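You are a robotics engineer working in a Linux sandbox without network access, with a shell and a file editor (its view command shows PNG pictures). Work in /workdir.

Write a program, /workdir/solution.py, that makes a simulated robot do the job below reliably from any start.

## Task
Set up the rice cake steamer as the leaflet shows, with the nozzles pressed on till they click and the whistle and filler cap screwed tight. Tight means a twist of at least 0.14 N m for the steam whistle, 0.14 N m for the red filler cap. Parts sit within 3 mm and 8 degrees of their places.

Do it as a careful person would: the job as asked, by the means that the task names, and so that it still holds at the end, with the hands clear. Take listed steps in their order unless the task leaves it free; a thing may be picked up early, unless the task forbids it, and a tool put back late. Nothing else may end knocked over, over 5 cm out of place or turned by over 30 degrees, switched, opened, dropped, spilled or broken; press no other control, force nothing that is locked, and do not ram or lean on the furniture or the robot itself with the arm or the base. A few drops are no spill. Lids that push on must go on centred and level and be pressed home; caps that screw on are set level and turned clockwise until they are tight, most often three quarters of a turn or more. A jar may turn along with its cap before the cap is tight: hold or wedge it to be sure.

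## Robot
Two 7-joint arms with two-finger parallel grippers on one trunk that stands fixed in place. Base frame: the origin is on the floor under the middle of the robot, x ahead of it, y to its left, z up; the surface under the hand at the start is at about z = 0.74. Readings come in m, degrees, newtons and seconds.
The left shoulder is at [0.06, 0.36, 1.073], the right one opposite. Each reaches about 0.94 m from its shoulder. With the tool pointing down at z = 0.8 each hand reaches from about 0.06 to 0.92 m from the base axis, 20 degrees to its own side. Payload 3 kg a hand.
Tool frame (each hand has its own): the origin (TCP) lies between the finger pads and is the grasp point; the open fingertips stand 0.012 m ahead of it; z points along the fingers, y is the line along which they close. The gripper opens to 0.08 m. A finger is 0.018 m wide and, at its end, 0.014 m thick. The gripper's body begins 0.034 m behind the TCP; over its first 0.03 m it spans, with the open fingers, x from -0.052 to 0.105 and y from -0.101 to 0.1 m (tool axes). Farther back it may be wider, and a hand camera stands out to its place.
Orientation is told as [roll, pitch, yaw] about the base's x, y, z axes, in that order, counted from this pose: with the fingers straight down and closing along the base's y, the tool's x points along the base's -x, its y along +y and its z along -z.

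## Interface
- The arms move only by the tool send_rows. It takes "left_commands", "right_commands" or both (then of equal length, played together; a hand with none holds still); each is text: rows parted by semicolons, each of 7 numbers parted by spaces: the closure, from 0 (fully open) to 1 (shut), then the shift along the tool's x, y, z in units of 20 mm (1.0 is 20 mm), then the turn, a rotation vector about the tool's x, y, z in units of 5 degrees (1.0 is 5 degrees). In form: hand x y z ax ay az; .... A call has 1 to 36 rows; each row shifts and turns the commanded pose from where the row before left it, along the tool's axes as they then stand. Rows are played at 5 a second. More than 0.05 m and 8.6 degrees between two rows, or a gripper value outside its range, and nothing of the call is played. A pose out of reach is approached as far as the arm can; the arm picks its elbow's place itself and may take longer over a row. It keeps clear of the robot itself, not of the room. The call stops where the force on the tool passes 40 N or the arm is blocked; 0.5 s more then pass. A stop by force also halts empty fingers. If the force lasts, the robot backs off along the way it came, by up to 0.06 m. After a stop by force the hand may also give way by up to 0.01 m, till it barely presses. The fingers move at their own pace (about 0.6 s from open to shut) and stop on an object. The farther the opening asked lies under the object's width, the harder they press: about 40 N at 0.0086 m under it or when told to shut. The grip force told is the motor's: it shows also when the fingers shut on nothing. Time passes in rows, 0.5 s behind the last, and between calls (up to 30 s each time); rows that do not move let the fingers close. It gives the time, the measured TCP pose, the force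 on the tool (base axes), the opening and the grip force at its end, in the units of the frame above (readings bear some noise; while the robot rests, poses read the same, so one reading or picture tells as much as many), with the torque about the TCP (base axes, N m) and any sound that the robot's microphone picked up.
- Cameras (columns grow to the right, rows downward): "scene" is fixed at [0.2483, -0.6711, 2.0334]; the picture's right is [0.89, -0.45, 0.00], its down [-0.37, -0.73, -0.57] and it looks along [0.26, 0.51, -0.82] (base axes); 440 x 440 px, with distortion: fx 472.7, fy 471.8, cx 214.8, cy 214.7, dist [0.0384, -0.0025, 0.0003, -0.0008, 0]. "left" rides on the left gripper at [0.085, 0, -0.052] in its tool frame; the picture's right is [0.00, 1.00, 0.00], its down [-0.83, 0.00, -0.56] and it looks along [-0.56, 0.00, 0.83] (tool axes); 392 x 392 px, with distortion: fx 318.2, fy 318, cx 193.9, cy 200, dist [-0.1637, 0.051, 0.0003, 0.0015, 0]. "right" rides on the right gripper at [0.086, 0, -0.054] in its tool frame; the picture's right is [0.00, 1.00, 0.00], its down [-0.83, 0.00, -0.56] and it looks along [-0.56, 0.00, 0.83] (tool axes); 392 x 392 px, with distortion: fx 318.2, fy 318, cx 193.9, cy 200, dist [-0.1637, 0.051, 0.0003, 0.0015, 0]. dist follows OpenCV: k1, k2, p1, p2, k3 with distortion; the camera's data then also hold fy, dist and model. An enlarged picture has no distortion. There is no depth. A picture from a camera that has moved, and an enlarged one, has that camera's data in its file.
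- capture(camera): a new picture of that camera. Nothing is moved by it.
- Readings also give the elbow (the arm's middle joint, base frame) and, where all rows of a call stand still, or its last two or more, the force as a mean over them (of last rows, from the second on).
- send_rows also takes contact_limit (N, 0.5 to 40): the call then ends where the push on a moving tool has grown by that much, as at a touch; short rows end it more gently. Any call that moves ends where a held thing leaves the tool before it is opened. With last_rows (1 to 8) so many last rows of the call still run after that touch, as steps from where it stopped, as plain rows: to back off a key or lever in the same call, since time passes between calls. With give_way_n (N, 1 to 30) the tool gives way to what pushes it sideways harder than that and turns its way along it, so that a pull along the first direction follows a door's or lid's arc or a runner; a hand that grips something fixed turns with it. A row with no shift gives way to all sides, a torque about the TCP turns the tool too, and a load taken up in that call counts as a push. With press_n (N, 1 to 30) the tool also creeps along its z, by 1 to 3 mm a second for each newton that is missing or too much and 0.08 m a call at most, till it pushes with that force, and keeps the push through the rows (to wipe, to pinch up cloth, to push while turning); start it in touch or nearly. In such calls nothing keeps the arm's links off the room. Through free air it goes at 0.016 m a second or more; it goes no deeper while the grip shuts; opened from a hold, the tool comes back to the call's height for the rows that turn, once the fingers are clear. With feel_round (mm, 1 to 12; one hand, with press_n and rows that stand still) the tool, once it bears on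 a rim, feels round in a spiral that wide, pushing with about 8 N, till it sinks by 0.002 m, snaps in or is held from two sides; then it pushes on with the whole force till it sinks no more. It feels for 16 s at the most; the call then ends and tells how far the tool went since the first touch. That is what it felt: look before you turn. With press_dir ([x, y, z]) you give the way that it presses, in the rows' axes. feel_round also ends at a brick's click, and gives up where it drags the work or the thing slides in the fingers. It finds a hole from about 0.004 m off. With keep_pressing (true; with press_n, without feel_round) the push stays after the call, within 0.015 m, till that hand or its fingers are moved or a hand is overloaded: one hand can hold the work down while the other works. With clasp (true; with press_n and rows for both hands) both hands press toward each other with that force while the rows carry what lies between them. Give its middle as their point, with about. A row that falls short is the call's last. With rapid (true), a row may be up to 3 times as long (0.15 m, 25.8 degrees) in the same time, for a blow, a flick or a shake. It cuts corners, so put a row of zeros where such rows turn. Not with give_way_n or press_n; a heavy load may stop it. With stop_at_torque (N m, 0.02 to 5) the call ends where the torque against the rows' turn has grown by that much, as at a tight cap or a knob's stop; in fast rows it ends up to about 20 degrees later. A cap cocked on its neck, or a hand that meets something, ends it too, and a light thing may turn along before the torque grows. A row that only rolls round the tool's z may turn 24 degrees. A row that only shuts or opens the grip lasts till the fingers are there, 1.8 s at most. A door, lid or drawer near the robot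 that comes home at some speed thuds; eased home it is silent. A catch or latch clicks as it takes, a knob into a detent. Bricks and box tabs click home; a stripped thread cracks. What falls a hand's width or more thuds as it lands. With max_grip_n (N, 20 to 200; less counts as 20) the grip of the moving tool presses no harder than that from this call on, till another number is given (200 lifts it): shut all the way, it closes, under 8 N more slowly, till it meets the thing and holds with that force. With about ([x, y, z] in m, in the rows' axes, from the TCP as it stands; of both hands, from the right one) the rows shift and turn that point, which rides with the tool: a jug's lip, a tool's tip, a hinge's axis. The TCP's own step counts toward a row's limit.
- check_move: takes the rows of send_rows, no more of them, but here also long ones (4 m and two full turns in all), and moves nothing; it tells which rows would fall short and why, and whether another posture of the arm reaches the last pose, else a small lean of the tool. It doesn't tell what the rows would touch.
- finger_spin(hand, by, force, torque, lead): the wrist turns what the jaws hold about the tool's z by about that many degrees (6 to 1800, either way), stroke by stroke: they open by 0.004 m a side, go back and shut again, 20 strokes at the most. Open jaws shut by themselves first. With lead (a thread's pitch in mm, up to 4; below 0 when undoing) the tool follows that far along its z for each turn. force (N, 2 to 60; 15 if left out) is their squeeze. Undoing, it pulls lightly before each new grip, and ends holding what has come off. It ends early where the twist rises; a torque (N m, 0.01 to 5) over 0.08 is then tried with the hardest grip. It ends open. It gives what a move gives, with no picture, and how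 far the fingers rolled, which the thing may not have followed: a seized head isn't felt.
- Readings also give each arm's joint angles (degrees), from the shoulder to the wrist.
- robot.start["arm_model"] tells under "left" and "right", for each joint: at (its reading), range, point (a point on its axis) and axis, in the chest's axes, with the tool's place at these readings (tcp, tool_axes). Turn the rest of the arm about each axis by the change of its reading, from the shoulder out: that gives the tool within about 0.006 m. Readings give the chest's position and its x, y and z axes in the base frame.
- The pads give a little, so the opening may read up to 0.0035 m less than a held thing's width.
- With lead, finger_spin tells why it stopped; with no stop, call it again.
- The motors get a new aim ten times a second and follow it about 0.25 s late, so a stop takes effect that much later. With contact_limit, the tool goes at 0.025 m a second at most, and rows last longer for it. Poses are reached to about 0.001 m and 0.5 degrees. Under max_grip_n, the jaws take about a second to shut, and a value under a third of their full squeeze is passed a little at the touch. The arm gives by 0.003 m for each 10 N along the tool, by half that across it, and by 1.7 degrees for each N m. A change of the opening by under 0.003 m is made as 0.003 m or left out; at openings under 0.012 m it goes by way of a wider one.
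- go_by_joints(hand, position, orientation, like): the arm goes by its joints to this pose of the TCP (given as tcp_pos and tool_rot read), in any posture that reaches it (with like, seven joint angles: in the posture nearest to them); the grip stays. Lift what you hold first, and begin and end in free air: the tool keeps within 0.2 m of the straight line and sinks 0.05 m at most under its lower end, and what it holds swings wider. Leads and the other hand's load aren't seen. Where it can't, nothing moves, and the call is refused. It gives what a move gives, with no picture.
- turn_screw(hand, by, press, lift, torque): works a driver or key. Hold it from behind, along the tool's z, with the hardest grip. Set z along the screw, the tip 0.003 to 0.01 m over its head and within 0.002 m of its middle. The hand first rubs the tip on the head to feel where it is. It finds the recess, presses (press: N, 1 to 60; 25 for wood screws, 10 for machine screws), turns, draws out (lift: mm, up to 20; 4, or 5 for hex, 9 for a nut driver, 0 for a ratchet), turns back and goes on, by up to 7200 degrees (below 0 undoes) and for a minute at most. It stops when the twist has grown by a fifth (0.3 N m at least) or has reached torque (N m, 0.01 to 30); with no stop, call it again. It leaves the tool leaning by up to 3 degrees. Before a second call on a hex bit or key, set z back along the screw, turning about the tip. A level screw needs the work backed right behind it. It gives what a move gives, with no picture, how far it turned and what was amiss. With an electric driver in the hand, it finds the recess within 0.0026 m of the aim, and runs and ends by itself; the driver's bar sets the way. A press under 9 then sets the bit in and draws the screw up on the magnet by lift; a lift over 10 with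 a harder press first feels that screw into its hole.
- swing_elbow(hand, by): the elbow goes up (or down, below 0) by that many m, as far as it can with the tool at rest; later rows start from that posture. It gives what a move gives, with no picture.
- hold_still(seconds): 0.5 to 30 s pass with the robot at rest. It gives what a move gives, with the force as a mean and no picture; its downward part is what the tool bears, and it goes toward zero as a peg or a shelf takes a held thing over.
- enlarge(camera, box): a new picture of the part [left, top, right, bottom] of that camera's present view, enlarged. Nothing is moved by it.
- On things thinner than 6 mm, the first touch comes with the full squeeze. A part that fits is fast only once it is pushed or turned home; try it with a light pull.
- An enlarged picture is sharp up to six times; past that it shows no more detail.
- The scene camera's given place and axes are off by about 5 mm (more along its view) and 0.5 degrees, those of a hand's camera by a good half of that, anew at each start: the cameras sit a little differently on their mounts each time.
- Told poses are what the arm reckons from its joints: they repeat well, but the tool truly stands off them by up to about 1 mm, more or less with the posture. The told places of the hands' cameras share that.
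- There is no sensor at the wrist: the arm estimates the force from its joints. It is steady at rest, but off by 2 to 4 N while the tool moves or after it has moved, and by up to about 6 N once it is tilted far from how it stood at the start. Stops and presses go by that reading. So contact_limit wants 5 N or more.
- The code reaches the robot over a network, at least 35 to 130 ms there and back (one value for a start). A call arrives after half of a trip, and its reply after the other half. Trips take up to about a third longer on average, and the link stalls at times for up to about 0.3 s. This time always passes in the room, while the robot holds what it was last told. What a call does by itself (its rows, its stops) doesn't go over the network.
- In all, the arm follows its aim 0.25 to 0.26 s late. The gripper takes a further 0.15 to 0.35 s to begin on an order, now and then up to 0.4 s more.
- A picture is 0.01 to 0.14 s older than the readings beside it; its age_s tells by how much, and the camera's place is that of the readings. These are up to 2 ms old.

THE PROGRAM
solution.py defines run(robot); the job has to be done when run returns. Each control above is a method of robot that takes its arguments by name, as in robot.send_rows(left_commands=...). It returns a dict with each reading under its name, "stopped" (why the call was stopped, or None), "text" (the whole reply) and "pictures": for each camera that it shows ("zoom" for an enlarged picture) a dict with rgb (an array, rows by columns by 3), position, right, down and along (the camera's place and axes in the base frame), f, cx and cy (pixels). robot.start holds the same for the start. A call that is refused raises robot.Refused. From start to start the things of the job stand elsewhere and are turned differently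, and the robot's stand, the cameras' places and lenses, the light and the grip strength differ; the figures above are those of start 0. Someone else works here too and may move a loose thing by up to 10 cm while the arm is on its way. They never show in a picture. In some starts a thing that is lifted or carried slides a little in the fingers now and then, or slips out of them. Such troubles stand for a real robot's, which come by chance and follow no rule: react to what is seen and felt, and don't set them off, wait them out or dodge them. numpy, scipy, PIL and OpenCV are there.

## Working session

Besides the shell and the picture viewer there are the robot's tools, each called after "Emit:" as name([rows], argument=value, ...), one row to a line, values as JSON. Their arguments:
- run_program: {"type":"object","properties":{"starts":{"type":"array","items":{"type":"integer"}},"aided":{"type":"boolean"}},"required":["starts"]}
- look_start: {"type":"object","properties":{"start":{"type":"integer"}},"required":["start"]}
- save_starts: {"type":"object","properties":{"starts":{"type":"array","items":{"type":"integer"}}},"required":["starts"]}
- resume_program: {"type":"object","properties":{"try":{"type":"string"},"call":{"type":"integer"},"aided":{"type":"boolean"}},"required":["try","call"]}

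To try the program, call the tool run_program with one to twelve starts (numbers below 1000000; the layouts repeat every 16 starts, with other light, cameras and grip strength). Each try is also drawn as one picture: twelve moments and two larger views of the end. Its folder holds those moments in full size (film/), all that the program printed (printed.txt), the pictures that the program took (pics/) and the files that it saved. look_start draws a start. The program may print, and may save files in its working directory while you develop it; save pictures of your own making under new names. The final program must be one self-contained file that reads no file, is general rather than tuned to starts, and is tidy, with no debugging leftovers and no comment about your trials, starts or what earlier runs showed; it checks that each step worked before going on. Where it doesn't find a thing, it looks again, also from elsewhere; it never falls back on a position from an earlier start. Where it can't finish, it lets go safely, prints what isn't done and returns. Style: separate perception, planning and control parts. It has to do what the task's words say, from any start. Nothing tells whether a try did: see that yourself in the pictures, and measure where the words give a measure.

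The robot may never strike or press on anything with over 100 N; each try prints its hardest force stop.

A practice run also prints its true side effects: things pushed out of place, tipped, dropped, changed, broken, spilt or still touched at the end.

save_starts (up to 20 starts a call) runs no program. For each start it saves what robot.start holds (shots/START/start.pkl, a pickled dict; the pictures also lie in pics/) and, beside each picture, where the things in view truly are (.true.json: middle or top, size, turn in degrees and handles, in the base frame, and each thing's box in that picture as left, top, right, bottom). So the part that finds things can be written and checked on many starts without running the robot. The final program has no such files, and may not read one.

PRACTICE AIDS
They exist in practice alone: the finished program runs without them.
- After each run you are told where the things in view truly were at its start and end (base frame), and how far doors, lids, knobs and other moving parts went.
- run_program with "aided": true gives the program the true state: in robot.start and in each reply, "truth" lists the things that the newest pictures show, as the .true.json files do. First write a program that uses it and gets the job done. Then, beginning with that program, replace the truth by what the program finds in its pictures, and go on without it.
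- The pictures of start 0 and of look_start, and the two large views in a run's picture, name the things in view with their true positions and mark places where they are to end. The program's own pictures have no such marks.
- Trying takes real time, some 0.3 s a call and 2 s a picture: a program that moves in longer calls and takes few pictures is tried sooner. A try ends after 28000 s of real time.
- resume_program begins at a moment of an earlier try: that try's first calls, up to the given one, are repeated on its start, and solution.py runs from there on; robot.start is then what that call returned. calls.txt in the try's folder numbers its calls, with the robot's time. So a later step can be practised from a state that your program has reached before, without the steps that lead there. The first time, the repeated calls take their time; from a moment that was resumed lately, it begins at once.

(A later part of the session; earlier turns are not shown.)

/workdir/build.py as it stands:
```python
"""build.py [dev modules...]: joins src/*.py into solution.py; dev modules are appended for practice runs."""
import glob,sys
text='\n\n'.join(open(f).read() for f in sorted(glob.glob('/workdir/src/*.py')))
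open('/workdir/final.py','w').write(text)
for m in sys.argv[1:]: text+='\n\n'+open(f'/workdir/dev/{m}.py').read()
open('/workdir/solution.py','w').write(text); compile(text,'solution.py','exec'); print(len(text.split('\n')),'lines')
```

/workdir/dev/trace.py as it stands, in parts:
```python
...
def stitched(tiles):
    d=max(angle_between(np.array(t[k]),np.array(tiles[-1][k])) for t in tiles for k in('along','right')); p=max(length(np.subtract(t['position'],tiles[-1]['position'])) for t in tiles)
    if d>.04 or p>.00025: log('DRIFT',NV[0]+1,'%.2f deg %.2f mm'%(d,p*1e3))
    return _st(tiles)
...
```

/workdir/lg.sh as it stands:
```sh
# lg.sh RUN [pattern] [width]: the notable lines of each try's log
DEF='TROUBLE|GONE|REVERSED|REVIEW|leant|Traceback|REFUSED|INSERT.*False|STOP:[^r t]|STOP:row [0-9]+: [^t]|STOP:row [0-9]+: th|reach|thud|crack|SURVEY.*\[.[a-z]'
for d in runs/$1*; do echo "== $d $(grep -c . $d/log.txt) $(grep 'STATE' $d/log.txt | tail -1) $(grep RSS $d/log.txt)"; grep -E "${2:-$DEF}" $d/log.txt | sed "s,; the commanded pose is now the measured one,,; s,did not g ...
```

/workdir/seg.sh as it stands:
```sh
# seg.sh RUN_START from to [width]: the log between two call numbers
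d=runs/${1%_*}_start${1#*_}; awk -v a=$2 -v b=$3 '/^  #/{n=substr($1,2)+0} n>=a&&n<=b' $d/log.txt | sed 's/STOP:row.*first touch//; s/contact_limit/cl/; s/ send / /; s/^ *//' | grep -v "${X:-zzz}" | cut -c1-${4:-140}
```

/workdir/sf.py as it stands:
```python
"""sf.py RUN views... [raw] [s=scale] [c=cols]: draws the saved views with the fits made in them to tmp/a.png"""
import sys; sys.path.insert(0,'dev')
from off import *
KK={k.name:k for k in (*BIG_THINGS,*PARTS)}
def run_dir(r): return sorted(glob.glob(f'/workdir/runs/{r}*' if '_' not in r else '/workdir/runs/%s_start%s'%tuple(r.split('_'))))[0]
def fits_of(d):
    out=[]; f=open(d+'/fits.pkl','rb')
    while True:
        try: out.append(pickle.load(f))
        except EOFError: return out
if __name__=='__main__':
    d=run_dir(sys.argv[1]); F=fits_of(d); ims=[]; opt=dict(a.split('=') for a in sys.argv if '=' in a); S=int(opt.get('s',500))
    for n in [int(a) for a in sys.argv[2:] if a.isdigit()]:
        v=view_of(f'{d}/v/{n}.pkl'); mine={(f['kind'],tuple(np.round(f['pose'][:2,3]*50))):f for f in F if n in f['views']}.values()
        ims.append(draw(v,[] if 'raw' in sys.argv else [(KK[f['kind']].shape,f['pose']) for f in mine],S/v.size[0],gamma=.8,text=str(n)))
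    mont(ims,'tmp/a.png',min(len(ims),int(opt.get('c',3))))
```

Emit:
run_program(starts=[84,81,86])

```text
start 84: the program ran to its end; ended at 237 s after 234 calls; force stops 0; side effects: none; picture: runs/033_start84/film.png
truly, at the start (base frame, m): steamer boiler middle [0.519, -0.042, 0.782], turned 158.0 degrees; steamer lid middle [0.845, 0.401, 0.76], turned -65.0 degrees; cake strainer middle [0.628, -0.512, 0.748], turned -72.0 degrees; bamboo mould middle [0.753, -0.116, 0.776], turned -172.0 degrees; cake strainer middle [0.731, -0.424, 0.748], turned -89.0 degrees; bamboo mould middle [0.554, -0.41, 0.776], turned -59.0 degrees; cake strainer middle [0.853, -0.298, 0.748], turned -95.0 degrees; bamboo mould middle [0.762, -0.479, 0.776], turned -153.0 degrees; cake strainer middle [0.746, -0.202, 0.748], turned 6.0 degrees; bamboo mould middle [0.531, -0.274, 0.776], turned -80.0 degrees; cake pusher middle [0.654, -0.408, 0.803], turned -94.0 degrees; steam nozzle middle [0.797, 0.023, 0.749], turned -29.0 degrees; steam nozzle middle [0.67, 0.226, 0.749], turned -175.0 degrees; steam nozzle middle [0.591, 0.421, 0.749], turned -9.0 degrees; steam nozzle middle [0.41, 0.291, 0.749], turned 46.0 degrees; steam whistle middle [0.465, -0.192, 0.75], turned -177.0 degrees
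truly, at the end (base frame, m): steamer boiler middle [0.519, -0.042, 0.782], turned 158.0 degrees; steamer lid middle [0.519, -0.042, 0.837], turned -22.0 degrees; cake strainer middle [0.628, -0.512, 0.748], turned -72.0 degrees; bamboo mould middle [0.753, -0.116, 0.776], turned -172.0 degrees; cake strainer middle [0.731, -0.424, 0.748], turned -89.0 degrees; bamboo mould middle [0.554, -0.41, 0.776], turned -59.0 degrees; cake strainer middle [0.853, -0.298, 0.748], turned -95.0 degrees; bamboo mould middle [0.762, -0.479, 0.776], turned -153.0 degrees; cake strainer middle [0.746, -0.202, 0.748], turned 6.0 degrees; bamboo mould middle [0.531, -0.274, 0.776], turned -80.0 degrees; cake pusher middle [0.654, -0.408, 0.803], turned -94.0 degrees; steam nozzle middle [0.797, 0.023, 0.749], turned -29.0 degrees; steam nozzle middle [0.67, 0.226, 0.749], turned -175.0 degrees; steam nozzle middle [0.591, 0.421, 0.749], turned -9.0 degrees; steam nozzle middle [0.41, 0.291, 0.749], turned 46.0 degrees; steam whistle middle [0.465, -0.192, 0.75], turned -177.0 degrees
Trouble with the lid: the lid does not go into its place.

start 81: the program ran to its end; ended at 229 s after 234 calls; force stops 0; side effects: none; picture: runs/033_start81/film.png
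truly, at the start (base frame, m): steamer boiler middle [0.731, 0.186, 0.782], turned -70.0 degrees; steamer lid middle [0.841, 0.576, 0.76], turned -177.0 degrees; cake strainer middle [0.871, -0.134, 0.748], turned 83.0 degrees; bamboo mould middle [0.432, 0.071, 0.776], turned -131.0 degrees; cake strainer middle [0.66, -0.066, 0.748], turned 6.0 degrees; bamboo mould middle [0.556, -0.219, 0.776], turned -159.0 degrees; cake strainer middle [0.525, 0.07, 0.748], turned -53.0 degrees; bamboo mould middle [0.647, -0.172, 0.776], turned -170.0 degrees; cake strainer middle [0.791, -0.209, 0.748], turned -134.0 degrees; bamboo mould middle [0.85, -0.057, 0.776], turned -145.0 degrees; cake pusher middle [0.718, -0.254, 0.803], turned -92.0 degrees; steam nozzle middle [0.863, 0.398, 0.749], turned 77.0 degrees; steam nozzle middle [0.48, 0.365, 0.749], turned 165.0 degrees; steam nozzle middle [0.514, 0.266, 0.749], turned -172.0 degrees; steam nozzle middle [0.537, 0.536, 0.749], turned 14.0 degrees; steam whistle middle [0.577, -0.103, 0.75], turned -47.0 degrees
truly, at the end (base frame, m): steamer boiler middle [0.731, 0.186, 0.782], turned -70.0 degrees; steamer lid middle [0.731, 0.186, 0.837], turned 110.0 degrees; cake strainer middle [0.871, -0.134, 0.748], turned 83.0 degrees; bamboo mould middle [0.432, 0.071, 0.776], turned -131.0 degrees; cake strainer middle [0.66, -0.066, 0.748], turned 6.0 degrees; bamboo mould middle [0.556, -0.219, 0.776], turned -159.0 degrees; cake strainer middle [0.525, 0.07, 0.748], turned -53.0 degrees; bamboo mould middle [0.647, -0.172, 0.776], turned -170.0 degrees; cake strainer middle [0.791, -0.209, 0.748], turned -134.0 degrees; bamboo mould middle [0.85, -0.057, 0.776], turned -145.0 degrees; cake pusher middle [0.718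, -0.254, 0.803], turned -92.0 degrees; steam nozzle middle [0.863, 0.398, 0.749], turned 77.0 degrees; steam nozzle middle [0.48, 0.365, 0.749], turned 165.0 degrees; steam nozzle middle [0.514, 0.266, 0.749], turned -172.0 degrees; steam nozzle middle [0.537, 0.536, 0.749], turned 14.0 degrees; steam whistle middle [0.577, -0.103, 0.75], turned -47.0 degrees
Trouble with the lid: the lid does not go into its place.

start 86: the program ran to its end; ended at 244 s after 236 calls; force stops 0; side effects: none; picture: runs/033_start86/film.png
truly, at the start (base frame, m): steamer boiler middle [0.497, 0.022, 0.782], turned -2.0 degrees; steamer lid middle [0.763, 0.305, 0.76], turned -88.0 degrees; cake strainer middle [0.763, -0.184, 0.749], turned -143.0 degrees; bamboo mould middle [0.529, -0.188, 0.776], turned -25.0 degrees; cake strainer middle [0.536, -0.334, 0.748], turned 163.0 degrees; bamboo mould middle [0.576, -0.269, 0.776], turned -172.0 degrees; cake strainer middle [0.534, -0.387, 0.748], turned 80.0 degrees; bamboo mould middle [0.541, -0.116, 0.776], turned -167.0 degrees; cake strainer middle [0.718, -0.412, 0.748], turned 174.0 degrees; bamboo mould middle [0.53, -0.473, 0.776], turned 17.0 degrees; cake pusher middle [0.67, -0.365, 0.803], turned -90.0 degrees; steam nozzle middle [0.765, 0.089, 0.749], turned 7.0 degrees; steam nozzle middle [0.606, 0.239, 0.749], turned -16.0 degrees; steam nozzle middle [0.453, 0.214, 0.749], turned 3.0 degrees; steam nozzle middle [0.58, 0.497, 0.749], turned -63.0 degrees; steam whistle middle [0.787, -0.244, 0.75], turned 161.0 degrees
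truly, at the end (base frame, m): steamer boiler middle [0.497, 0.022, 0.782], turned -2.0 degrees; steamer lid middle [0.497, 0.022, 0.837], turned 178.0 degrees; cake strainer middle [0.763, -0.184, 0.749], turned -143.0 degrees; bamboo mould middle [0.529, -0.188, 0.776], turned -25.0 degrees; cake strainer middle [0.536, -0.334, 0.748], turned 163.0 degrees; bamboo mould middle [0.576, -0.269, 0.776], turned -172.0 degrees; cake strainer middle [0.534, -0.387, 0.748], turned 80.0 degrees; bamboo mould middle [0.541, -0.116, 0.776], turned -167.0 degrees; cake strainer middle [0.718, -0.412, 0.748], turned 174.0 degrees; bamboo mould middle [0.53, -0.473, 0.776], turned 17.0 degrees; cake pusher middle [0.67, -0.365, 0.803], turned -90.0 degrees; steam nozzle middle [0.765, 0.089, 0.749], turned 7.0 degrees; steam nozzle middle [0.606, 0.239, 0.749], turned -16.0 degrees; steam nozzle middle [0.453, 0.214, 0.749], turned 3.0 degrees; steam nozzle middle [0.58, 0.497, 0.749], turned -63.0 degrees; steam whistle middle [0.787, -0.244, 0.75], turned 161.0 degrees
Trouble with the lid: the lid does not go into its place.
```

```bash
cd /workdir; bash lg.sh 033 'DRIFT|TROUBLE|INSERT|SURVEY|MISLED|cl=10.*STOP|limit=10.*STOP' 150; grep -A9 'TROUBLE do' runs/033_start84/log.txt | cut -c1-140
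```

```text
== runs/033_start81 137 STATE 177 lid 0 cpu 26 real 185 
DRIFT 3 0.03 deg 0.36 mm
DRIFT 4 0.08 deg 0.58 mm
DRIFT 6 0.05 deg 0.46 mm
SURVEY 1 8 missing [] changed []
MISLED
INSERT lid False [-2.0 0.2 7.8](-0.2 -0.0 -0.4) lean9
TROUBLE do the lid does not go into its place
DRIFT 22 0.08 deg 0.46 mm
DRIFT 23 0.05 deg 0.33 mm
SURVEY 18 25 missing [] changed ['boiler [729.6 185.5 782.5] t0']
INSERT lid True [0.8 -0.1 0.7](-0.0 -0.3 0.1) lean8
== runs/033_start84 138 STATE 177 lid 0 cpu 25 real 190 
DRIFT 3 0.02 deg 0.30 mm
DRIFT 4 0.03 deg 0.41 mm
DRIFT 6 0.04 deg 0.28 mm
SURVEY 1 8 missing [] changed []
MISLED
INSERT lid False [-1.1 -0.6 7.3](0.0 -0.1 0.3) lean8
TROUBLE do the lid does not go into its place
DRIFT 19 0.03 deg 0.36 mm
DRIFT 22 0.03 deg 0.30 mm
DRIFT 24 0.03 deg 0.91 mm
SURVEY 18 25 missing [] changed ['boiler [517.8 -40.6 782.5] t0']
INSERT lid True [0.6 -0.0 0.6](-0.1 -0.1 0.2) lean8
== runs/033_start86 138 STATE 178 lid 0 cpu 32 real 199 
DRIFT 2 0.02 deg 0.52 mm
DRIFT 4 0.04 deg 0.17 mm
DRIFT 7 0.03 deg 0.55 mm
SURVEY 1 8 missing [] changed []
MISLED
INSERT lid False [-0.4 3.4 6.6](0.5 0.2 4.1) lean0
TROUBLE do the lid does not go into its place
DRIFT 21 0.04 deg 0.57 mm
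SURVEY 18 25 missing [] changed ['boiler [496.5 22.3 782.5] t0']
INSERT lid True [0.5 -0.3 0.9](0.2 -0.1 0.1) lean0
TROUBLE do the lid does not go into its place
  #115 t127 send l n25 [863.3 409.3 935.5] [0.0, -8.1, -64.7] F [-0.9, 0.5, -3.9] w23.7/33 
  #116 t134 send l n30 contact_limit=10 [863.3 409.2 795.0] [0.2, -8.7, -64.7] F [-0.3, -0.1, -4.0] w23.7/34 
    locate_held lid [17] s0.85 n170 [-0.4 0.2 -0.2](-1.6 0.5 -0.6)
  #121 t136 send l n4 contact_limit=8 [861.9 409.3 783.1] [-1.0, -8.7, -65.4] F [2.4, -0.3, -5.6] w23.7/33 
  #122 t138 send l n6 contact_limit=6 [861.8 409.6 767.8] [-1.0, -8.7, -65.4] F [0.4, -0.4, -3.5] w23.4/33 STOP:row 5: touch
  #123 t139 send l n2 [861.9 409.6 768.1] [-1.0, -8.7, -65.4] F [1.1, -1.2, 0.8] w33.5/0 
  #124 t141 send l n5 [862.0 409.3 828.1] [-1.0, -8.7, -65.4] F [-0.7, -2.4, 0.5] w33.5/0 
  #125 t142 send l n4 [862.4 409.6 888.9] [-1.0, -8.7, -65.4] F [-0.6, -1.5, 0.0] w33.5/0 
STATE 125 stock cpu 16 real 152
```

```bash
cd /workdir && sed -i "s/if d>.04 or p>.00025: log('DRIFT'/if d>.12 or p>.001: log('DRIFT'/" dev/trace.py && python3 build.py trace && sed -i "s/^DEF='TROUBLE|/DEF='TROUBLE|DRIFT|limit=10.*STOP|/" lg.sh
```

```text
2332 lines
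```

Emit:
run_program(starts=[87,89,90,92,93,95,96,97])

```text
start 87: the program ran to its end; ended at 1604 s after 1386 calls; force stops 0; side effects: none; picture: runs/034_start87/film.png
truly, at the start (base frame, m): steamer boiler middle [0.637, 0.097, 0.782], turned -87.0 degrees; steamer lid middle [0.816, 0.493, 0.76], turned -164.0 degrees; cake strainer middle [0.802, 0.09, 0.748], turned 72.0 degrees; bamboo mould middle [0.742, -0.127, 0.776], turned 166.0 degrees; cake strainer middle [0.476, -0.284, 0.748], turned 153.0 degrees; bamboo mould middle [0.399, 0.009, 0.776], turned 178.0 degrees; cake strainer middle [0.75, -0.058, 0.748], turned 129.0 degrees; bamboo mould middle [0.473, -0.033, 0.776], turned 96.0 degrees; cake strainer middle [0.622, -0.414, 0.748], turned 67.0 degrees; bamboo mould middle [0.553, -0.347, 0.776], turned 87.0 degrees; cake pusher middle [0.673, -0.351, 0.803], turned -89.0 degrees; steam nozzle middle [0.519, 0.154, 0.749], turned -78.0 degrees; steam nozzle middle [0.511, 0.342, 0.749], turned 54.0 degrees; steam nozzle middle [0.689, 0.305, 0.749], turned -94.0 degrees; steam whistle middle [0.498, 0.081, 0.75], turned 120.0 degrees; red filler cap middle [0.799, -0.201, 0.747], turned 123.0 degrees
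truly, at the end (base frame, m): steamer boiler middle [0.637, 0.096, 0.782], turned -87.0 degrees; steamer lid middle [0.638, 0.096, 0.837], turned -87.0 degrees; cake strainer middle [0.607, 0.064, 0.848], turned -134.0 degrees; bamboo mould middle [0.604, 0.124, 0.868], turned -146.0 degrees; cake strainer middle [0.604, 0.125, 0.848], turned 82.0 degrees; bamboo mould middle [0.608, 0.065, 0.868], turned 150.0 degrees; cake strainer middle [0.612, 0.005, 0.848], turned 50.0 degrees; bamboo mould middle [0.6, 0.184, 0.868], turned -66.0 degrees; bamboo mould middle [0.611, 0.004, 0.868], turned 100.0 degrees; cake pusher middle [0.666, -0.273, 0.772], turned -145.0 degrees; steam nozzle middle [0.611, 0.005, 0.837], turned 17.0 degrees; steam nozzle middle [0.608, 0.064, 0.837], turned 116.0 degrees; steam nozzle middle [0.601, 0.184, 0.837], turned 12.0 degrees; steam whistle middle [0.675, 0.043, 0.858], turned -76.0 degrees; red filler cap middle [0.665, 0.188, 0.835], turned -173.0 degrees
Trouble with the pusher: the right arm did not get through (stopped in row 4 (right hand): the held thing left the tool; the commanded pose is now the measured one).
Trouble with the pusher: no pusher is to be seen.
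Trouble with the pusher: no pusher is to be seen.
Trouble with the pusher: no pusher is to be seen.
Trouble with the pusher: no pusher is to be seen.
Trouble with the pusher: no pusher is to be seen.
Not done: pusher (no pusher is to be seen).

start 89: the program ran to its end; ended at 973 s after 663 calls; force stops 0; side effects: none; picture: runs/034_start89/film.png
truly, at the start (base frame, m): steamer boiler middle [0.556, 0.111, 0.782], turned -175.0 degrees; steamer lid middle [0.738, 0.423, 0.76], turned 76.0 degrees; cake strainer middle [0.587, -0.452, 0.748], turned 12.0 degrees; bamboo mould middle [0.519, -0.339, 0.776], turned 168.0 degrees; cake strainer middle [0.602, -0.166, 0.748], turned -77.0 degrees; bamboo mould middle [0.844, -0.397, 0.776], turned -7.0 degrees; cake strainer middle [0.771, -0.244, 0.748], turned -40.0 degrees; bamboo mould middle [0.339, -0.121, 0.776], turned 39.0 degrees; cake strainer middle [0.683, -0.426, 0.748], turned -165.0 degrees; bamboo mould middle [0.817, -0.314, 0.776], turned -108.0 degrees; cake pusher middle [0.665, -0.36, 0.803], turned -101.0 degrees; steam nozzle middle [0.589, 0.346, 0.749], turned 135.0 degrees; steam nozzle middle [0.509, 0.236, 0.749], turned -124.0 degrees; steam nozzle middle [0.432, 0.44, 0.749], turned -51.0 degrees; steam nozzle middle [0.515, 0.341, 0.749], turned 5.0 degrees; steam whistle middle [0.482, -0.06, 0.75], turned 48.0 degrees
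truly, at the end (base frame, m): steamer boiler middle [0.556, 0.111, 0.782], turned -175.0 degrees; steamer lid middle [0.557, 0.112, 0.837], turned -175.0 degrees; bamboo mould middle [0.524, 0.142, 0.868], turned 38.0 degrees; bamboo mould middle [0.465, 0.136, 0.868], turned 104.0 degrees; bamboo mould middle [0.644, 0.153, 0.868], turned 44.0 degrees; bamboo mould middle [0.584, 0.147, 0.868], turned 33.0 degrees; cake pusher middle [0.453, 0.066, 0.887], turned -86.0 degrees; steam nozzle middle [0.644, 0.151, 0.837], turned 64.0 degrees; steam nozzle middle [0.464, 0.135, 0.838], turned -151.0 degrees; steam nozzle middle [0.524, 0.141, 0.837], turned 145.0 degrees; steam whistle middle [0.505, 0.073, 0.858], turned -26.0 degrees; red filler cap middle [0.649, 0.087, 0.835], turned 51.0 degrees
The steamer is set up.

start 90: the program ran to its end; ended at 1209 s after 854 calls; force stops 0; side effects: none; picture: runs/034_start90/film.png
truly, at the start (base frame, m): steamer boiler middle [0.66, 0.002, 0.782], turned -90.0 degrees; steamer lid middle [0.818, 0.38, 0.76], turned 50.0 degrees; cake strainer middle [0.478, -0.015, 0.748], turned -4.0 degrees; bamboo mould middle [0.799, -0.161, 0.776], turned -36.0 degrees; cake strainer middle [0.613, -0.515, 0.748], turned 62.0 degrees; bamboo mould middle [0.48, -0.197, 0.776], turned -18.0 degrees; cake strainer middle [0.616, -0.206, 0.748], turned -143.0 degrees; bamboo mould middle [0.809, -0.341, 0.776], turned 0.0 degrees; cake strainer middle [0.801, -0.41, 0.748], turned 155.0 degrees; bamboo mould middle [0.456, -0.102, 0.776], turned -12.0 degrees; cake pusher middle [0.708, -0.403, 0.803], turned -89.0 degrees; steam nozzle middle [0.793, 0.095, 0.749], turned -108.0 degrees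; steam nozzle middle [0.598, 0.277, 0.749], turned 38.0 degrees; steam nozzle middle [0.561, 0.394, 0.749], turned -27.0 degrees; steam nozzle middle [0.392, 0.168, 0.749], turned 52.0 degrees; steam whistle middle [0.878, -0.275, 0.75], turned 51.0 degrees
truly, at the end (base frame, m): steamer boiler middle [0.66, 0.002, 0.782], turned -90.0 degrees; steamer lid middle [0.659, 0.001, 0.837], turned 90.0 degrees; cake strainer middle [0.691, 0.031, 0.848], turned 88.0 degrees; bamboo mould middle [0.691, 0.091, 0.868], turned 50.0 degrees; bamboo mould middle [0.69, 0.031, 0.868], turned -3.0 degrees; bamboo mould middle [0.691, -0.089, 0.868], turned 64.0 degrees; bamboo mould middle [0.69, -0.029, 0.868], turned -11.0 degrees; cake pusher middle [0.624, 0.109, 0.887], turned 45.0 degrees; steam nozzle middle [0.691, 0.091, 0.837], turned -119.0 degrees; steam nozzle middle [0.692, -0.029, 0.837], turned -40.0 degrees; steam nozzle middle [0.691, 0.031, 0.837], turned -177.0 degrees; steam nozzle middle [0.692, -0.089, 0.837], turned -36.0 degrees; steam whistle middle [0.625, 0.056, 0.858], turned 87.0 degrees; red filler cap middle [0.627, -0.089, 0.835], turned -96.0 degrees
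Trouble with the nozzle: the right arm did not get through (stopped in row 7 (right hand): the held thing left the tool; the commanded pose is now the measured one).
Trouble with the nozzle: the left arm did not get through (stopped in row 5 (left hand): the held thing left the tool; the commanded pose is now the measured one).
The steamer is set up.

start 92: the program ran to its end; ended at 1631 s after 1141 calls; force stops 0; side effects: none; picture: runs/034_start92/film.png
truly, at the start (base frame, m): steamer boiler middle [0.606, 0.113, 0.782], turned -92.0 degrees; steamer lid middle [0.85, 0.439, 0.76], turned 170.0 degrees; cake strainer middle [0.538, -0.161, 0.748], turned -35.0 degrees; bamboo mould middle [0.483, 0.005, 0.776], turned 17.0 degrees; cake strainer middle [0.896, -0.221, 0.748], turned 136.0 degrees; bamboo mould middle [0.818, -0.34, 0.776], turned 174.0 degrees; cake strainer middle [0.726, -0.247, 0.753], turned -141.0 degrees; bamboo mould middle [0.363, -0.238, 0.776], turned 178.0 degrees; cake strainer middle [0.796, -0.257, 0.748], turned 155.0 degrees; bamboo mould middle [0.746, -0.365, 0.776], turned -23.0 degrees; cake pusher middle [0.667, -0.302, 0.803], turned -93.0 degrees; steam nozzle middle [0.632, 0.356, 0.749], turned 62.0 degrees; steam nozzle middle [0.448, 0.161, 0.749], turned -68.0 degrees; steam nozzle middle [0.485, 0.533, 0.749], turned 162.0 degrees; steam nozzle middle [0.44, 0.239, 0.749], turned 51.0 degrees; steam whistle middle [0.743, -0.041, 0.75], turned 81.0 degrees
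truly, at the end (base frame, m): steamer boiler middle [0.604, 0.113, 0.782], turned -91.0 degrees; steamer lid middle [0.604, 0.112, 0.837], turned 89.0 degrees; bamboo mould middle [0.636, 0.081, 0.868], turned 1.0 degrees; cake strainer middle [0.636, 0.081, 0.848], turned -9.0 degrees; bamboo mould middle [0.636, 0.142, 0.868], turned 177.0 degrees; bamboo mould middle [0.638, 0.201, 0.868], turned 47.0 degrees; cake pusher middle [0.571, 0.221, 0.887], turned 149.0 degrees; steam nozzle middle [0.635, 0.022, 0.837], turned -29.0 degrees; steam nozzle middle [0.636, 0.082, 0.837], turned 111.0 degrees; steam nozzle middle [0.638, 0.202, 0.837], turned 144.0 degrees; steam whistle middle [0.571, 0.168, 0.858], turned -99.0 degrees
Trouble with the nozzle: the nozzle is not where it was.
Trouble with the mould: the right arm did not get through (stopped in row 5 (right hand): the held thing left the tool; the commanded pose is now the measured one).
Trouble with the mould: the right arm did not get through (stopped in row 4 (right hand): the held thing left the tool; the commanded pose is now the measured one).
The steamer is set up.

start 93: the program ran to its end; ended at 916 s after 615 calls; force stops 0; side effects: none; picture: runs/034_start93/film.png
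truly, at the start (base frame, m): steamer boiler middle [0.622, -0.014, 0.782], turned -5.0 degrees; steamer lid middle [0.858, 0.341, 0.76], turned -177.0 degrees; cake strainer middle [0.883, -0.369, 0.748], turned 112.0 degrees; bamboo mould middle [0.576, -0.235, 0.776], turned -126.0 degrees; cake strainer middle [0.928, -0.301, 0.748], turned 167.0 degrees; bamboo mould middle [0.776, -0.417, 0.776], turned 173.0 degrees; cake strainer middle [0.522, -0.335, 0.748], turned 119.0 degrees; bamboo mould middle [0.584, -0.428, 0.776], turned -5.0 degrees; cake strainer middle [0.78, -0.487, 0.748], turned 165.0 degrees; bamboo mould middle [0.538, -0.535, 0.776], turned 144.0 degrees; cake pusher middle [0.687, -0.422, 0.803], turned -94.0 degrees; steam nozzle middle [0.628, 0.43, 0.749], turned 87.0 degrees; steam nozzle middle [0.568, 0.185, 0.749], turned -84.0 degrees; steam nozzle middle [0.711, 0.461, 0.749], turned 24.0 degrees; steam nozzle middle [0.527, 0.42, 0.749], turned -63.0 degrees; steam whistle middle [0.856, -0.217, 0.75], turned -99.0 degrees
truly, at the end (base frame, m): steamer boiler middle [0.622, -0.014, 0.782], turned -5.0 degrees; steamer lid middle [0.622, -0.013, 0.837], turned 175.0 degrees; cake strainer middle [0.595, 0.022, 0.848], turned -163.0 degrees; bamboo mould middle [0.594, 0.022, 0.868], turned 64.0 degrees; bamboo mould middle [0.713, 0.011, 0.868], turned -86.0 degrees; bamboo mould middle [0.653, 0.017, 0.868], turned 153.0 degrees; cake pusher middle [0.511, -0.041, 0.887], turned -112.0 degrees; steam nozzle middle [0.714, 0.011, 0.837], turned 7.0 degrees; steam nozzle middle [0.595, 0.021, 0.837], turned -48.0 degrees; steam nozzle middle [0.654, 0.016, 0.837], turned -115.0 degrees; steam whistle middle [0.564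, -0.043, 0.858], turned -66.0 degrees; red filler cap middle [0.708, -0.054, 0.835], turned 9.0 degrees
The steamer is set up.

start 95: the program ran to its end; ended at 10739 s after 8479 calls; force stops 0; side effects: none; picture: runs/034_start95/film.png
truly, at the start (base frame, m): steamer boiler middle [0.608, 0.086, 0.782], turned -179.0 degrees; steamer lid middle [0.679, 0.566, 0.76], turned 68.0 degrees; cake strainer middle [0.588, -0.22, 0.748], turned -15.0 degrees; bamboo mould middle [0.564, -0.052, 0.776], turned 89.0 degrees; cake strainer middle [0.783, -0.203, 0.748], turned 177.0 degrees; bamboo mould middle [0.552, -0.378, 0.776], turned -147.0 degrees; cake strainer middle [0.482, -0.115, 0.748], turned -40.0 degrees; bamboo mould middle [0.412, -0.164, 0.776], turned 33.0 degrees; cake strainer middle [0.507, -0.275, 0.748], turned -2.0 degrees; bamboo mould middle [0.83, -0.27, 0.776], turned -162.0 degrees; cake pusher middle [0.666, -0.33, 0.803], turned -88.0 degrees; steam nozzle middle [0.595, 0.256, 0.749], turned 110.0 degrees; steam nozzle middle [0.701, 0.231, 0.749], turned -102.0 degrees; steam nozzle middle [0.753, 0.347, 0.749], turned -97.0 degrees; steam nozzle middle [0.588, 0.359, 0.749], turned -76.0 degrees; steam whistle middle [0.714, -0.045, 0.75], turned 44.0 degrees
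truly, at the end (base frame, m): steamer boiler middle [0.608, 0.085, 0.782], turned -179.0 degrees; steamer lid middle [0.554, -0.238, 0.796], turned -72.0 degrees; bamboo mould middle [0.564, -0.052, 0.776], turned 89.0 degrees; cake strainer middle [0.783, -0.203, 0.748], turned 177.0 degrees; bamboo mould middle [0.554, -0.381, 0.776], turned -147.0 degrees; cake strainer middle [0.481, -0.113, 0.748], turned -38.0 degrees; bamboo mould middle [0.412, -0.164, 0.776], turned 33.0 degrees; cake strainer middle [0.507, -0.275, 0.748], turned -2.0 degrees; bamboo mould middle [0.353, 0.2, 0.776], turned -92.0 degrees; cake pusher middle [0.392, -0.288, 0.748], turned 44.0 degrees; steam nozzle middle [0.3, -0.089, 0.749], turned 108.0 degrees; steam nozzle middle [0.53, -0.185, 0.778], turned -137.0 degrees; steam nozzle middle [0.41, -0.04, 0.749], turned 46.0 degrees; steam nozzle middle [0.341, 0.05, 0.749], turned -39.0 degrees; steam whistle middle [0.461, 0.25, 0.77], turned 64.0 degrees; red filler cap middle [0.559, -0.146, 0.772], turned 134.0 degrees
lid is not where it was.
Trouble with the nozzle: the lid is not where it was.
Trouble with the nozzle: the nozzle does not go into its place.
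Trouble with the nozzle: the lid is not where it was.
Trouble with the nozzle: the lid is not where it was.
Trouble with the nozzle: the lid is not where it was.
Trouble with the nozzle: the lid is not where it was.
Trouble with the nozzle: the lid is not where it was.
Trouble with the nozzle: the lid is not where it was.
Trouble with the nozzle: the lid is not where it was.
Trouble with the nozzle: the nozzle does not go into its place.
Trouble with the nozzle: the lid is not where it was.
Trouble with the nozzle: the lid is not where it was.
Trouble with the nozzle: the lid is not where it was.
Trouble with the nozzle: the lid is not where it was.
Trouble with the nozzle: the lid is not where it was.
Trouble with the nozzle: the lid is not where it was.
Trouble with the nozzle: the lid is not where it was.
Trouble with the nozzle: the lid is not where it was.
Trouble with the nozzle: the lid is not where it was.
Trouble with the nozzle: the nozzle does not go into its place.
Trouble with the nozzle: the lid is not where it was.
Trouble with the nozzle: the lid is not where it was.
Trouble with the nozzle: the lid is not where it was.
Trouble with the pusher: the hand met something over the pusher.
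Trouble with the pusher: the hand met something over the pusher.
Trouble with the pusher: the hand met something over the pusher.
Trouble with the pusher: the hand met something over the pusher.
Trouble with the pusher: the hand met something over the pusher.
Trouble with the pusher: the hand met something over the pusher.
Not done: filler cap (the right arm did not get through (stopped in row 10 (right hand): the held thing left the tool; the commanded pose is now the measured one)).
Not done: whistle (the lid is not where it was).
Not done: nozzle 1 (the lid is not where it was).
Not done: nozzle 2 (the lid is not where it was).
Not done: nozzle 3 (the lid is not where it was).
Not done: nozzle 4 (the lid is not where it was).
Not done: strainer 1 (its base is missing).
Not done: strainer 2 (its base is missing).
Not done: strainer 3 (its base is missing).
Not done: strainer 4 (its base is missing).
Not done: mould 1 (its base is missing).
Not done: mould 2 (its base is missing).
Not done: mould 3 (its base is missing).
Not done: mould 4 (its base is missing).
Not done: pusher (the hand met something over the pusher).

start 96: the program ran to its end; ended at 934 s after 618 calls; force stops 0; side effects: none; picture: runs/034_start96/film.png
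truly, at the start (base frame, m): steamer boiler middle [0.535, 0.176, 0.782], turned -2.0 degrees; steamer lid middle [0.755, 0.415, 0.76], turned -90.0 degrees; cake strainer middle [0.495, -0.131, 0.748], turned -65.0 degrees; bamboo mould middle [0.811, -0.265, 0.776], turned -147.0 degrees; cake strainer middle [0.592, -0.286, 0.748], turned 9.0 degrees; bamboo mould middle [0.456, -0.299, 0.776], turned -53.0 degrees; cake strainer middle [0.591, 0.013, 0.748], turned -149.0 degrees; bamboo mould middle [0.442, -0.379, 0.776], turned -153.0 degrees; cake strainer middle [0.59, -0.338, 0.748], turned 70.0 degrees; bamboo mould middle [0.743, -0.235, 0.776], turned -5.0 degrees; cake pusher middle [0.653, -0.283, 0.803], turned -93.0 degrees; steam nozzle middle [0.572, 0.415, 0.749], turned -160.0 degrees; steam nozzle middle [0.783, 0.63, 0.749], turned 122.0 degrees; steam nozzle middle [0.641, 0.516, 0.749], turned 113.0 degrees; steam nozzle middle [0.499, 0.581, 0.749], turned -122.0 degrees; steam whistle middle [0.75, -0.132, 0.75], turned 114.0 degrees
truly, at the end (base frame, m): steamer boiler middle [0.535, 0.176, 0.782], turned -2.0 degrees; steamer lid middle [0.534, 0.176, 0.837], turned 178.0 degrees; bamboo mould middle [0.564, 0.206, 0.868], turned -45.0 degrees; bamboo mould middle [0.505, 0.208, 0.868], turned 79.0 degrees; cake strainer middle [0.565, 0.207, 0.849], turned -122.0 degrees; bamboo mould middle [0.444, 0.21, 0.868], turned 85.0 degrees; bamboo mould middle [0.625, 0.205, 0.868], turned 125.0 degrees; cake pusher middle [0.424, 0.143, 0.887], turned -32.0 degrees; steam nozzle middle [0.565, 0.207, 0.838], turned -105.0 degrees; steam nozzle middle [0.445, 0.211, 0.837], turned -165.0 degrees; steam nozzle middle [0.625, 0.205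, 0.837], turned -144.0 degrees; steam nozzle middle [0.505, 0.209, 0.837], turned -18.0 degrees; steam whistle middle [0.478, 0.144, 0.858], turned -62.0 degrees; red filler cap middle [0.623, 0.14, 0.835], turned -11.0 degrees
The steamer is set up.

start 97: the program ran to its end; ended at 1071 s after 712 calls; force stops 0; side effects: none; picture: runs/034_start97/film.png
truly, at the start (base frame, m): steamer boiler middle [0.731, 0.186, 0.782], turned -70.0 degrees; steamer lid middle [0.841, 0.576, 0.76], turned -177.0 degrees; cake strainer middle [0.871, -0.134, 0.748], turned 83.0 degrees; cake strainer middle [0.66, -0.066, 0.748], turned 6.0 degrees; bamboo mould middle [0.556, -0.219, 0.776], turned -159.0 degrees; cake strainer middle [0.525, 0.07, 0.748], turned -53.0 degrees; bamboo mould middle [0.647, -0.172, 0.776], turned -170.0 degrees; cake strainer middle [0.791, -0.209, 0.748], turned -134.0 degrees; bamboo mould middle [0.85, -0.057, 0.776], turned -145.0 degrees; cake pusher middle [0.718, -0.254, 0.803], turned -92.0 degrees; steam nozzle middle [0.863, 0.398, 0.749], turned 77.0 degrees; steam nozzle middle [0.48, 0.365, 0.749], turned 165.0 degrees; steam nozzle middle [0.514, 0.266, 0.749], turned -172.0 degrees; steam nozzle middle [0.537, 0.536, 0.749], turned 14.0 degrees; steam whistle middle [0.577, -0.103, 0.75], turned -47.0 degrees; red filler cap middle [0.826, -0.285, 0.747], turned 78.0 degrees
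truly, at the end (base frame, m): steamer boiler middle [0.731, 0.188, 0.782], turned -71.0 degrees; steamer lid middle [0.73, 0.187, 0.837], turned 109.0 degrees; bamboo mould middle [0.789, 0.112, 0.868], turned -158.0 degrees; bamboo mould middle [0.75, 0.226, 0.868], turned -132.0 degrees; bamboo mould middle [0.769, 0.169, 0.868], turned -139.0 degrees; bamboo mould middle [0.73, 0.282, 0.868], turned 174.0 degrees; cake pusher middle [0.66, 0.277, 0.887], turned -114.0 degrees; steam nozzle middle [0.731, 0.283, 0.838], turned 80.0 degrees; steam nozzle middle [0.751, 0.226, 0.837], turned -56.0 degrees; steam nozzle middle [0.77, 0.169, 0.837], turned 114.0 degrees; steam nozzle middle [0.79, 0.113, 0.837], turned 123.0 degrees; steam whistle middle [0.68, 0.228, 0.858], turned -117.0 degrees; red filler cap middle [0.729, 0.091, 0.835], turned 98.0 degrees
The steamer is set up.
```

```bash
cd /workdir; grep -E 'TROUBLE|PLAN|SURVEY|STATE|INSERT|GONE|REVIEW|TWIST' runs/034_start95/log.txt | head -60 | cut -c1-200
```

```text
STATE 0 stock cpu 0 real 0
SURVEY 1 8 missing [] changed []
STATE 58 lid 0 cpu 8 real 55
PLAN lid [680.8 564.9 761.5] t1 mount left lean0 op32 c1.5/2.9
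INSERT lid True [0.3 -0.1 0.8](-0.1 -0.1 -0.1) lean1
STATE 115 filler cap 0 cpu 14 real 128
PLAN mould [829.3 -268.4 776.1] t0 set down right lean0 op47 c1.7/15.5
PLAN filler cap [883.1 -162.6 747.1] t0 mount right lean30 op43 c4.6/9.3
TROUBLE do the filler cap is not where it was
STATE 157 stock cpu 39 real 228
SURVEY 26 33 missing [] changed ['filler cap [942.0 -220.8 747.1] t0']
STATE 226 filler cap 0 cpu 48 real 286
TROUBLE do no hand can get at the filler cap
STATE 227 stock cpu 62 real 311
SURVEY 42 49 missing [] changed []
SURVEY 42 65 missing [] changed []
STATE 359 filler cap 0 cpu 85 real 423
TROUBLE do no hand can get at the filler cap
STATE 360 stock cpu 100 real 447
SURVEY 74 81 missing [] changed []
STATE 429 filler cap 0 cpu 109 real 505
TROUBLE do no hand can get at the filler cap
STATE 430 stock cpu 123 real 528
SURVEY 90 97 missing [] changed []
SURVEY 90 113 missing [] changed []
STATE 562 filler cap 0 cpu 145 real 634
TROUBLE do no hand can get at the filler cap
STATE 563 stock cpu 160 real 658
SURVEY 122 129 missing [] changed []
STATE 632 filler cap 0 cpu 168 real 710
PLAN pusher [665.7 -328.4 804.0] t0 set down right lean54 op27 c5.9/33.2
PLAN filler cap [941.3 -223.0 747.1] t0 mount right lean43 op50 c11.7/17.5
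INSERT filler cap False [-0.8 -2.0 8.8](0.0 -0.3 -0.3) lean44
TROUBLE do the right arm did not get through (stopped in row 10 (right hand): the held thing left the tool; the commanded pose is now the measured one)
STATE 695 stock cpu 239 real 929
SURVEY 149 156 missing [] changed ['filler cap [730.7 62.2 835.4] t0']
TROUBLE review the lid is not where it was
SURVEY 158 165 missing [] changed []
TROUBLE review the lid is not where it was
SURVEY 167 174 missing [] changed []
TROUBLE review the lid is not where it was
STATE 875 whistle 0 cpu 282 real 1127
GONE 176 ['lid [607.6 85.6 838.2] t0']
PLAN filler cap [726.5 57.7 841.1] t0 set down left lean0 op43 c1.5/3.0
PLAN whistle [714.9 -45.1 750.4] t96 set down right lean16 op52 c6.8/25.9
PLAN whistle [462.0 251.7 750.3] t97 mount left lean26 op24 c3.9/11.2
TROUBLE do the lid is not where it was
STATE 958 stock cpu 302 real 1288
SURVEY 192 199 missing ['filler cap', 'strainer', 'mould'] changed []
TROUBLE review the lid is not where it was
SURVEY 201 208 missing ['filler cap', 'strainer', 'mould'] changed []
TROUBLE review the lid is not where it was
SURVEY 210 217 missing ['strainer', 'mould'] changed ['filler cap [559.2 -143.2 752.4] t0']
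TROUBLE review the lid is not where it was
STATE 1138 whistle 0 cpu 386 real 1529
PLAN whistle [328.1 61.3 770.1] t0 mount right lean0 op24 c1.7/3.1
TROUBLE do the lid is not where it was
STATE 1169 stock cpu 388 real 1571
SURVEY 225 232 missing ['strainer', 'mould'] changed ['strainer [485.0 47.7 841.1] t90']
TROUBLE review the lid is not where it was
```

```bash
cd /workdir && grep -E 'TROUBLE|SURVEY|PLAN pusher|STATE.*(stock|pusher)|DRIFT' runs/034_start87/log.txt | head -20 | cut -c1-200; for s in 89 90 92 93 96 97; do N=8 bash lg.sh 034_start$s '' 170; done
```

```text
STATE 0 stock cpu 0 real 0
SURVEY 1 8 missing [] changed []
STATE 594 pusher 0 cpu 117 real 1116
PLAN pusher [672.3 -350.7 802.1] t0 mount right lean0 op27 c1.4/2.8
TROUBLE do the right arm did not get through (stopped in row 4 (right hand): the held thing left the tool; the commanded pose is now the measured one)
STATE 613 stock cpu 119 real 1135
SURVEY 110 117 missing ['pusher'] changed []
SURVEY 110 131 missing ['pusher'] changed []
STATE 741 pusher 0 cpu 129 real 1253
TROUBLE do no pusher is to be seen
STATE 742 stock cpu 129 real 1254
SURVEY 138 145 missing ['pusher'] changed []
SURVEY 138 159 missing ['pusher'] changed []
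STATE 870 pusher 0 cpu 138 real 1352
TROUBLE do no pusher is to be seen
STATE 871 stock cpu 138 real 1353
DRIFT 170 0.08 deg 1.14 mm
SURVEY 166 173 missing ['pusher'] changed []
DRIFT 182 0.40 deg 0.70 mm
SURVEY 166 187 missing ['pusher'] changed []
== runs/034_start89 621 STATE 663 end cpu 65 real 1033 RSS 246
== runs/034_start90 743 STATE 854 end cpu 98 real 1290 RSS 279
  #253 t364 send l n5 press_n=9 feel_round=4 [628.6 66.4 876.7] [0.0, -50.9, -105.2] F [-2.4, -4.2, 1.2] w14.0/39 STOP:row 5: it sank and bears again, or is held from two
  #315 t522 send r n20 [458.2 112.2 865.6] [0.2, -0.3, 96.5] F [-2.1, 1.1, 0.4] w0.0/30 STOP:row 7: the held thing left the tool heard: thud
TROUBLE do the right arm did not get through (stopped in row 7 (right hand): the held thing left the tool)
SURVEY 52 59 missing [] changed ['nozzle [436.0 137.3 749.2] t0']
  #487 t736 send l n5 [793.6 94.9 787.2] [0.1, 0.1, -143.1] F [-1.6, 0.0, -3.2] w0.0/28 STOP:row 5: the held thing left the tool
TROUBLE do the left arm did not get through (stopped in row 5 (left hand): the held thing left the tool)
== runs/034_start92 953 STATE 1141 end cpu 179 real 1718 RSS 376
  #312 t497 send l n5 press_n=9 feel_round=4 [569.0 162.8 876.6] [0.0, 70.9, -122.3] F [-2.4, -1.9, 0.9] w14.0/39 STOP:row 5: it sank and bears again, or is held from two
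TROUBLE do the nozzle is not where it was
SURVEY 66 73 missing [] changed ['nozzle [418.5 330.1 749.2] t0']
DRIFT 96 0.23 deg 0.22 mm
  #816 t1284 send r n5 [362.5 -237.8 834.5] [0.1, -15.9, -164.7] F [1.1, 2.7, 0.5] w0.0/22 STOP:row 5: the held thing left the tool
TROUBLE do the right arm did not get through (stopped in row 5 (right hand): the held thing left the tool)
  #903 t1363 send r n31 [393.6 -184.5 848.9] [3.9, -11.5, -156.6] F [0.7, 2.2, -0.1] w6.0/0 STOP:row 4: the held thing left the tool
TROUBLE do the right arm did not get through (stopped in row 4 (right hand): the held thing left the tool)
== runs/034_start93 575 STATE 615 end cpu 73 real 1045 RSS 246
DRIFT 3 0.07 deg 1.21 mm
== runs/034_start96 576 STATE 618 end cpu 58 real 963 RSS 246
== runs/034_start97 665 STATE 712 end cpu 101 real 1222 RSS 250
```

```bash
cd /workdir && X='locate zz' bash seg.sh 034_95 660 697 170; ls runs/034_start95/film | head -30
```

```text
#661 t724 r n4 cl=8 [413.5 -331.5 773.8] [0.4, -33.3, 119.6] F [1.1, -0.4, 4.0] w16.5/44 
#662 t726 r n7 cl=6 [413.3 -331.3 755.1] [0.4, -33.3, 119.6] F [1.5, -0.8, 2.1] w16.5/44 STOP:row 7: touch
#663 t727 r n2 [413.4 -331.2 755.1] [0.4, -33.3, 119.6] F [1.7, -0.7, 1.9] w26.5/0 
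#664 t728 r n4 [413.4 -331.4 814.6] [0.4, -33.3, 119.6] F [2.0, 0.3, 0.3] w26.5/0 
#665 t745 r n19 [936.2 -224.0 922.5] [-11.0, 41.2, -179.7] F [-0.6, -2.5, 0.8] w26.5/0 
#666 t746 go_b r n1 [936.0 -224.0 922.7] [-11.0, 41.3, -179.8] F [0.5, -3.0, 0.9] w26.5/0  from [   7   60    3   62   12   15 -187] to [   5   60    5   62    8   15 -18
#667 t747 r n1 [936.2 -224.5 922.6] [-11.1, 41.3, -179.8] F [0.3, -2.6, 0.1] w26.5/0 
locate filler cap [144] s0.42 n72 [-0.0 -0.3 0.6](-0.0 0.0 0.0)
PLAN filler cap [941.3 -223.0 747.1] t0 mount right lean43 op50 c11.7/17.5
#672 t761 r n3 [935.7 -224.5 859.2] [-10.5, 41.6, -179.4] F [0.0, -1.8, 1.1] w26.5/0 
#673 t763 r n9 cl=10 [936.0 -224.1 822.0] [-10.6, 41.6, -179.5] F [-1.4, -1.6, 0.8] w26.5/0 
#674 t765 r n2 [936.0 -224.1 821.9] [-10.6, 41.6, -179.5] F [-1.3, -1.6, 0.9] w49.6/0 
locate filler cap [145] s0.88 n103 [1.3 -1.0 4.8](0.0 0.1 -0.0)
#676 t766 r n5 cl=8 [937.3 -224.9 802.1] [-10.6, 41.6, -179.4] F [-0.6, -1.0, 1.9] w49.6/0 
#677 t769 r n9 cl=8 [937.1 -225.6 762.2] [-10.6, 41.6, -179.5] F [-0.6, -0.8, 2.1] w49.6/0 
locate filler cap [146] s0.95 n103 [0.3 -0.1 -2.0](0.0 0.0 -0.0)
locate filler cap [145, 146] s0.85 n204 [0.2 -0.0 -2.2](-0.0 -0.0 0.0)
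#679 t770 r n2 cl=8 [937.2 -225.6 762.2] [-10.6, 41.6, -179.5] F [-0.6, -0.7, 2.0] w49.6/0 
#680 t772 r n2 [937.2 -225.6 762.3] [-10.6, 41.6, -179.5] F [-0.5, -0.8, 2.1] w31.2/44 
#681 t773 r n5 [937.3 -225.5 792.1] [-10.6, 41.6, -179.5] F [-0.3, -1.1, 0.3] w31.2/44 
locate_held filler cap [147] s0.97 n78 [-0.7 0.7 1.9](-7.0 -1.5 -0.3)
#683 t779 r n23 [664.4 77.7 893.6] [-7.1, 43.5, 135.8] F [-0.9, -1.3, 0.3] w31.2/44 
locate_held filler cap [148] s0.95 n76 [-0.1 -0.0 0.1](-0.0 0.0 -0.0)
locate lid [148] s0.99 n88 [-0.2 0.3 -2.4](0.3 0.2 0.3)
#685 t781 r n5 [692.7 59.1 880.9] [-7.7, 43.1, 135.4] F [-1.6, -0.2, -0.3] w31.2/44 
#686 t782 r n4 cl=8 [692.8 58.9 867.9] [-7.7, 43.1, 135.4] F [-1.2, -0.5, 1.7] w31.2/44 
#687 t783 r n3 cl=8 [692.7 59.1 860.3] [-7.7, 43.1, 135.4] F [-0.7, -0.6, 1.5] w31.2/44 
#688 t785 r n8 cl=6 [692.8 59.2 854.5] [-7.7, 43.1, 135.8] F [-1.0, -0.9, 2.3] w31.2/43 STOP:row 5: touch
#689 t788 r n15 press_n=9 [692.9 59.3 854.5] [-7.2, 43.2, 136.1] F [-2.2, -2.6, 8.4] w31.2/44 
#690 t789 r n2 [692.9 59.3 854.5] [-7.1, 43.1, 136.2] F [-1.1, -1.1, 2.4] w31.2/44 
#691 t794 r n5 press_n=9 feel_round=4 [691.6 57.0 854.4] [-7.8, 43.3, 135.3] F [-1.1, -0.1, 1.1] w31.2/43 : [-0.0012, -0.0022, 0.0]
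#692 t795 r n2 [691.6 57.0 854.5] [-7.8, 43.3, 135.2] F [-1.0, -0.1, 0.5] w31.2/44 
INSERT filler cap False [-0.8 -2.0 8.8](0.0 -0.3 -0.3) lean44
#693 t797 r n5 [691.9 56.4 884.5] [-7.9, 43.3, 135.2] F [-1.9, -1.2, -4.1] w31.1/44 
#694 t800 r n36 [697.0 48.6 896.1] [-24.3, 11.4, 90.4] F [-1.8, -1.0, 0.1] w0.0/32 STOP:row 10: the held thing left the tool; the commanded pose is now the measured one
TROUBLE do the right arm did not get through (stopped in row 10 (right hand): the held thing left the tool; the commanded pose is now the measured one)
#695 t801 r n4 [696.9 48.5 956.7] [-24.2, 11.5, 90.5] F [-1.2, -0.8, -1.4] w0.0/32 
STATE 695 stock cpu 239 real 929
#696 t805 r n18 [359.8 -399.1 1169.5] [0.1, 9.9, -0.1] F [1.1, 0.4, -0.8] w0.0/32 
#697 t812 go_b r n1 [360.1 -399.5 1169.7] [0.0, 10.0, 0.0] F [1.1, 0.9, 0.6] w0.0/32  from [ 126   50 -147  138   19   95  -32] to [ -6 -40   0 139  -1  90  -6] [359.9 -3
00_0s.png
01_109s.png
02_504s.png
03_975s.png
04_1476s.png
05_2842s.png
06_3507s.png
07_4858s.png
08_5993s.png
09_7367s.png
10_10097s.png
11_10739s.png
```

```bash
cd /workdir && export OMP_NUM_THREADS=1 OPENBLAS_NUM_THREADS=1 && cat sm.py | head -30; python3 sm.py 034_95:144,145,146,147,148,157 raw s=420 c=3
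```

```text
"""sm.py RUN_START:view,view ... [raw] [s=] [c=]: like sf.py, over several tries"""
from sf import *
opt=dict(a.split('=') for a in sys.argv if '=' in a); S=int(opt.get('s',400)); ims=[]
for a in sys.argv[1:]:
    if ':' in a:
        r,vs=a.split(':'); d=run_dir(r); F=fits_of(d)
        for n in map(int,vs.split(',')):
            v=view_of(f'{d}/v/{n}.pkl'); mine={(f['kind'],tuple(np.round(f['pose'][:2,3]*50))):f for f in F if n in f['views']}.values()
            oth=[(KK[k].shape,p) for f in list(mine)[:1] for k,p in f['others']] if len(mine)==1 else ()
            ims.append(draw(v,[] if 'raw' in sys.argv else [(KK[f['kind']].shape,f['pose']) for f in mine],S/v.size[0],oth,gamma=.8,text=f'{r} {n}'))
mont(ims,'tmp/a.png',min(len(ims),int(opt.get('c',4))))
```

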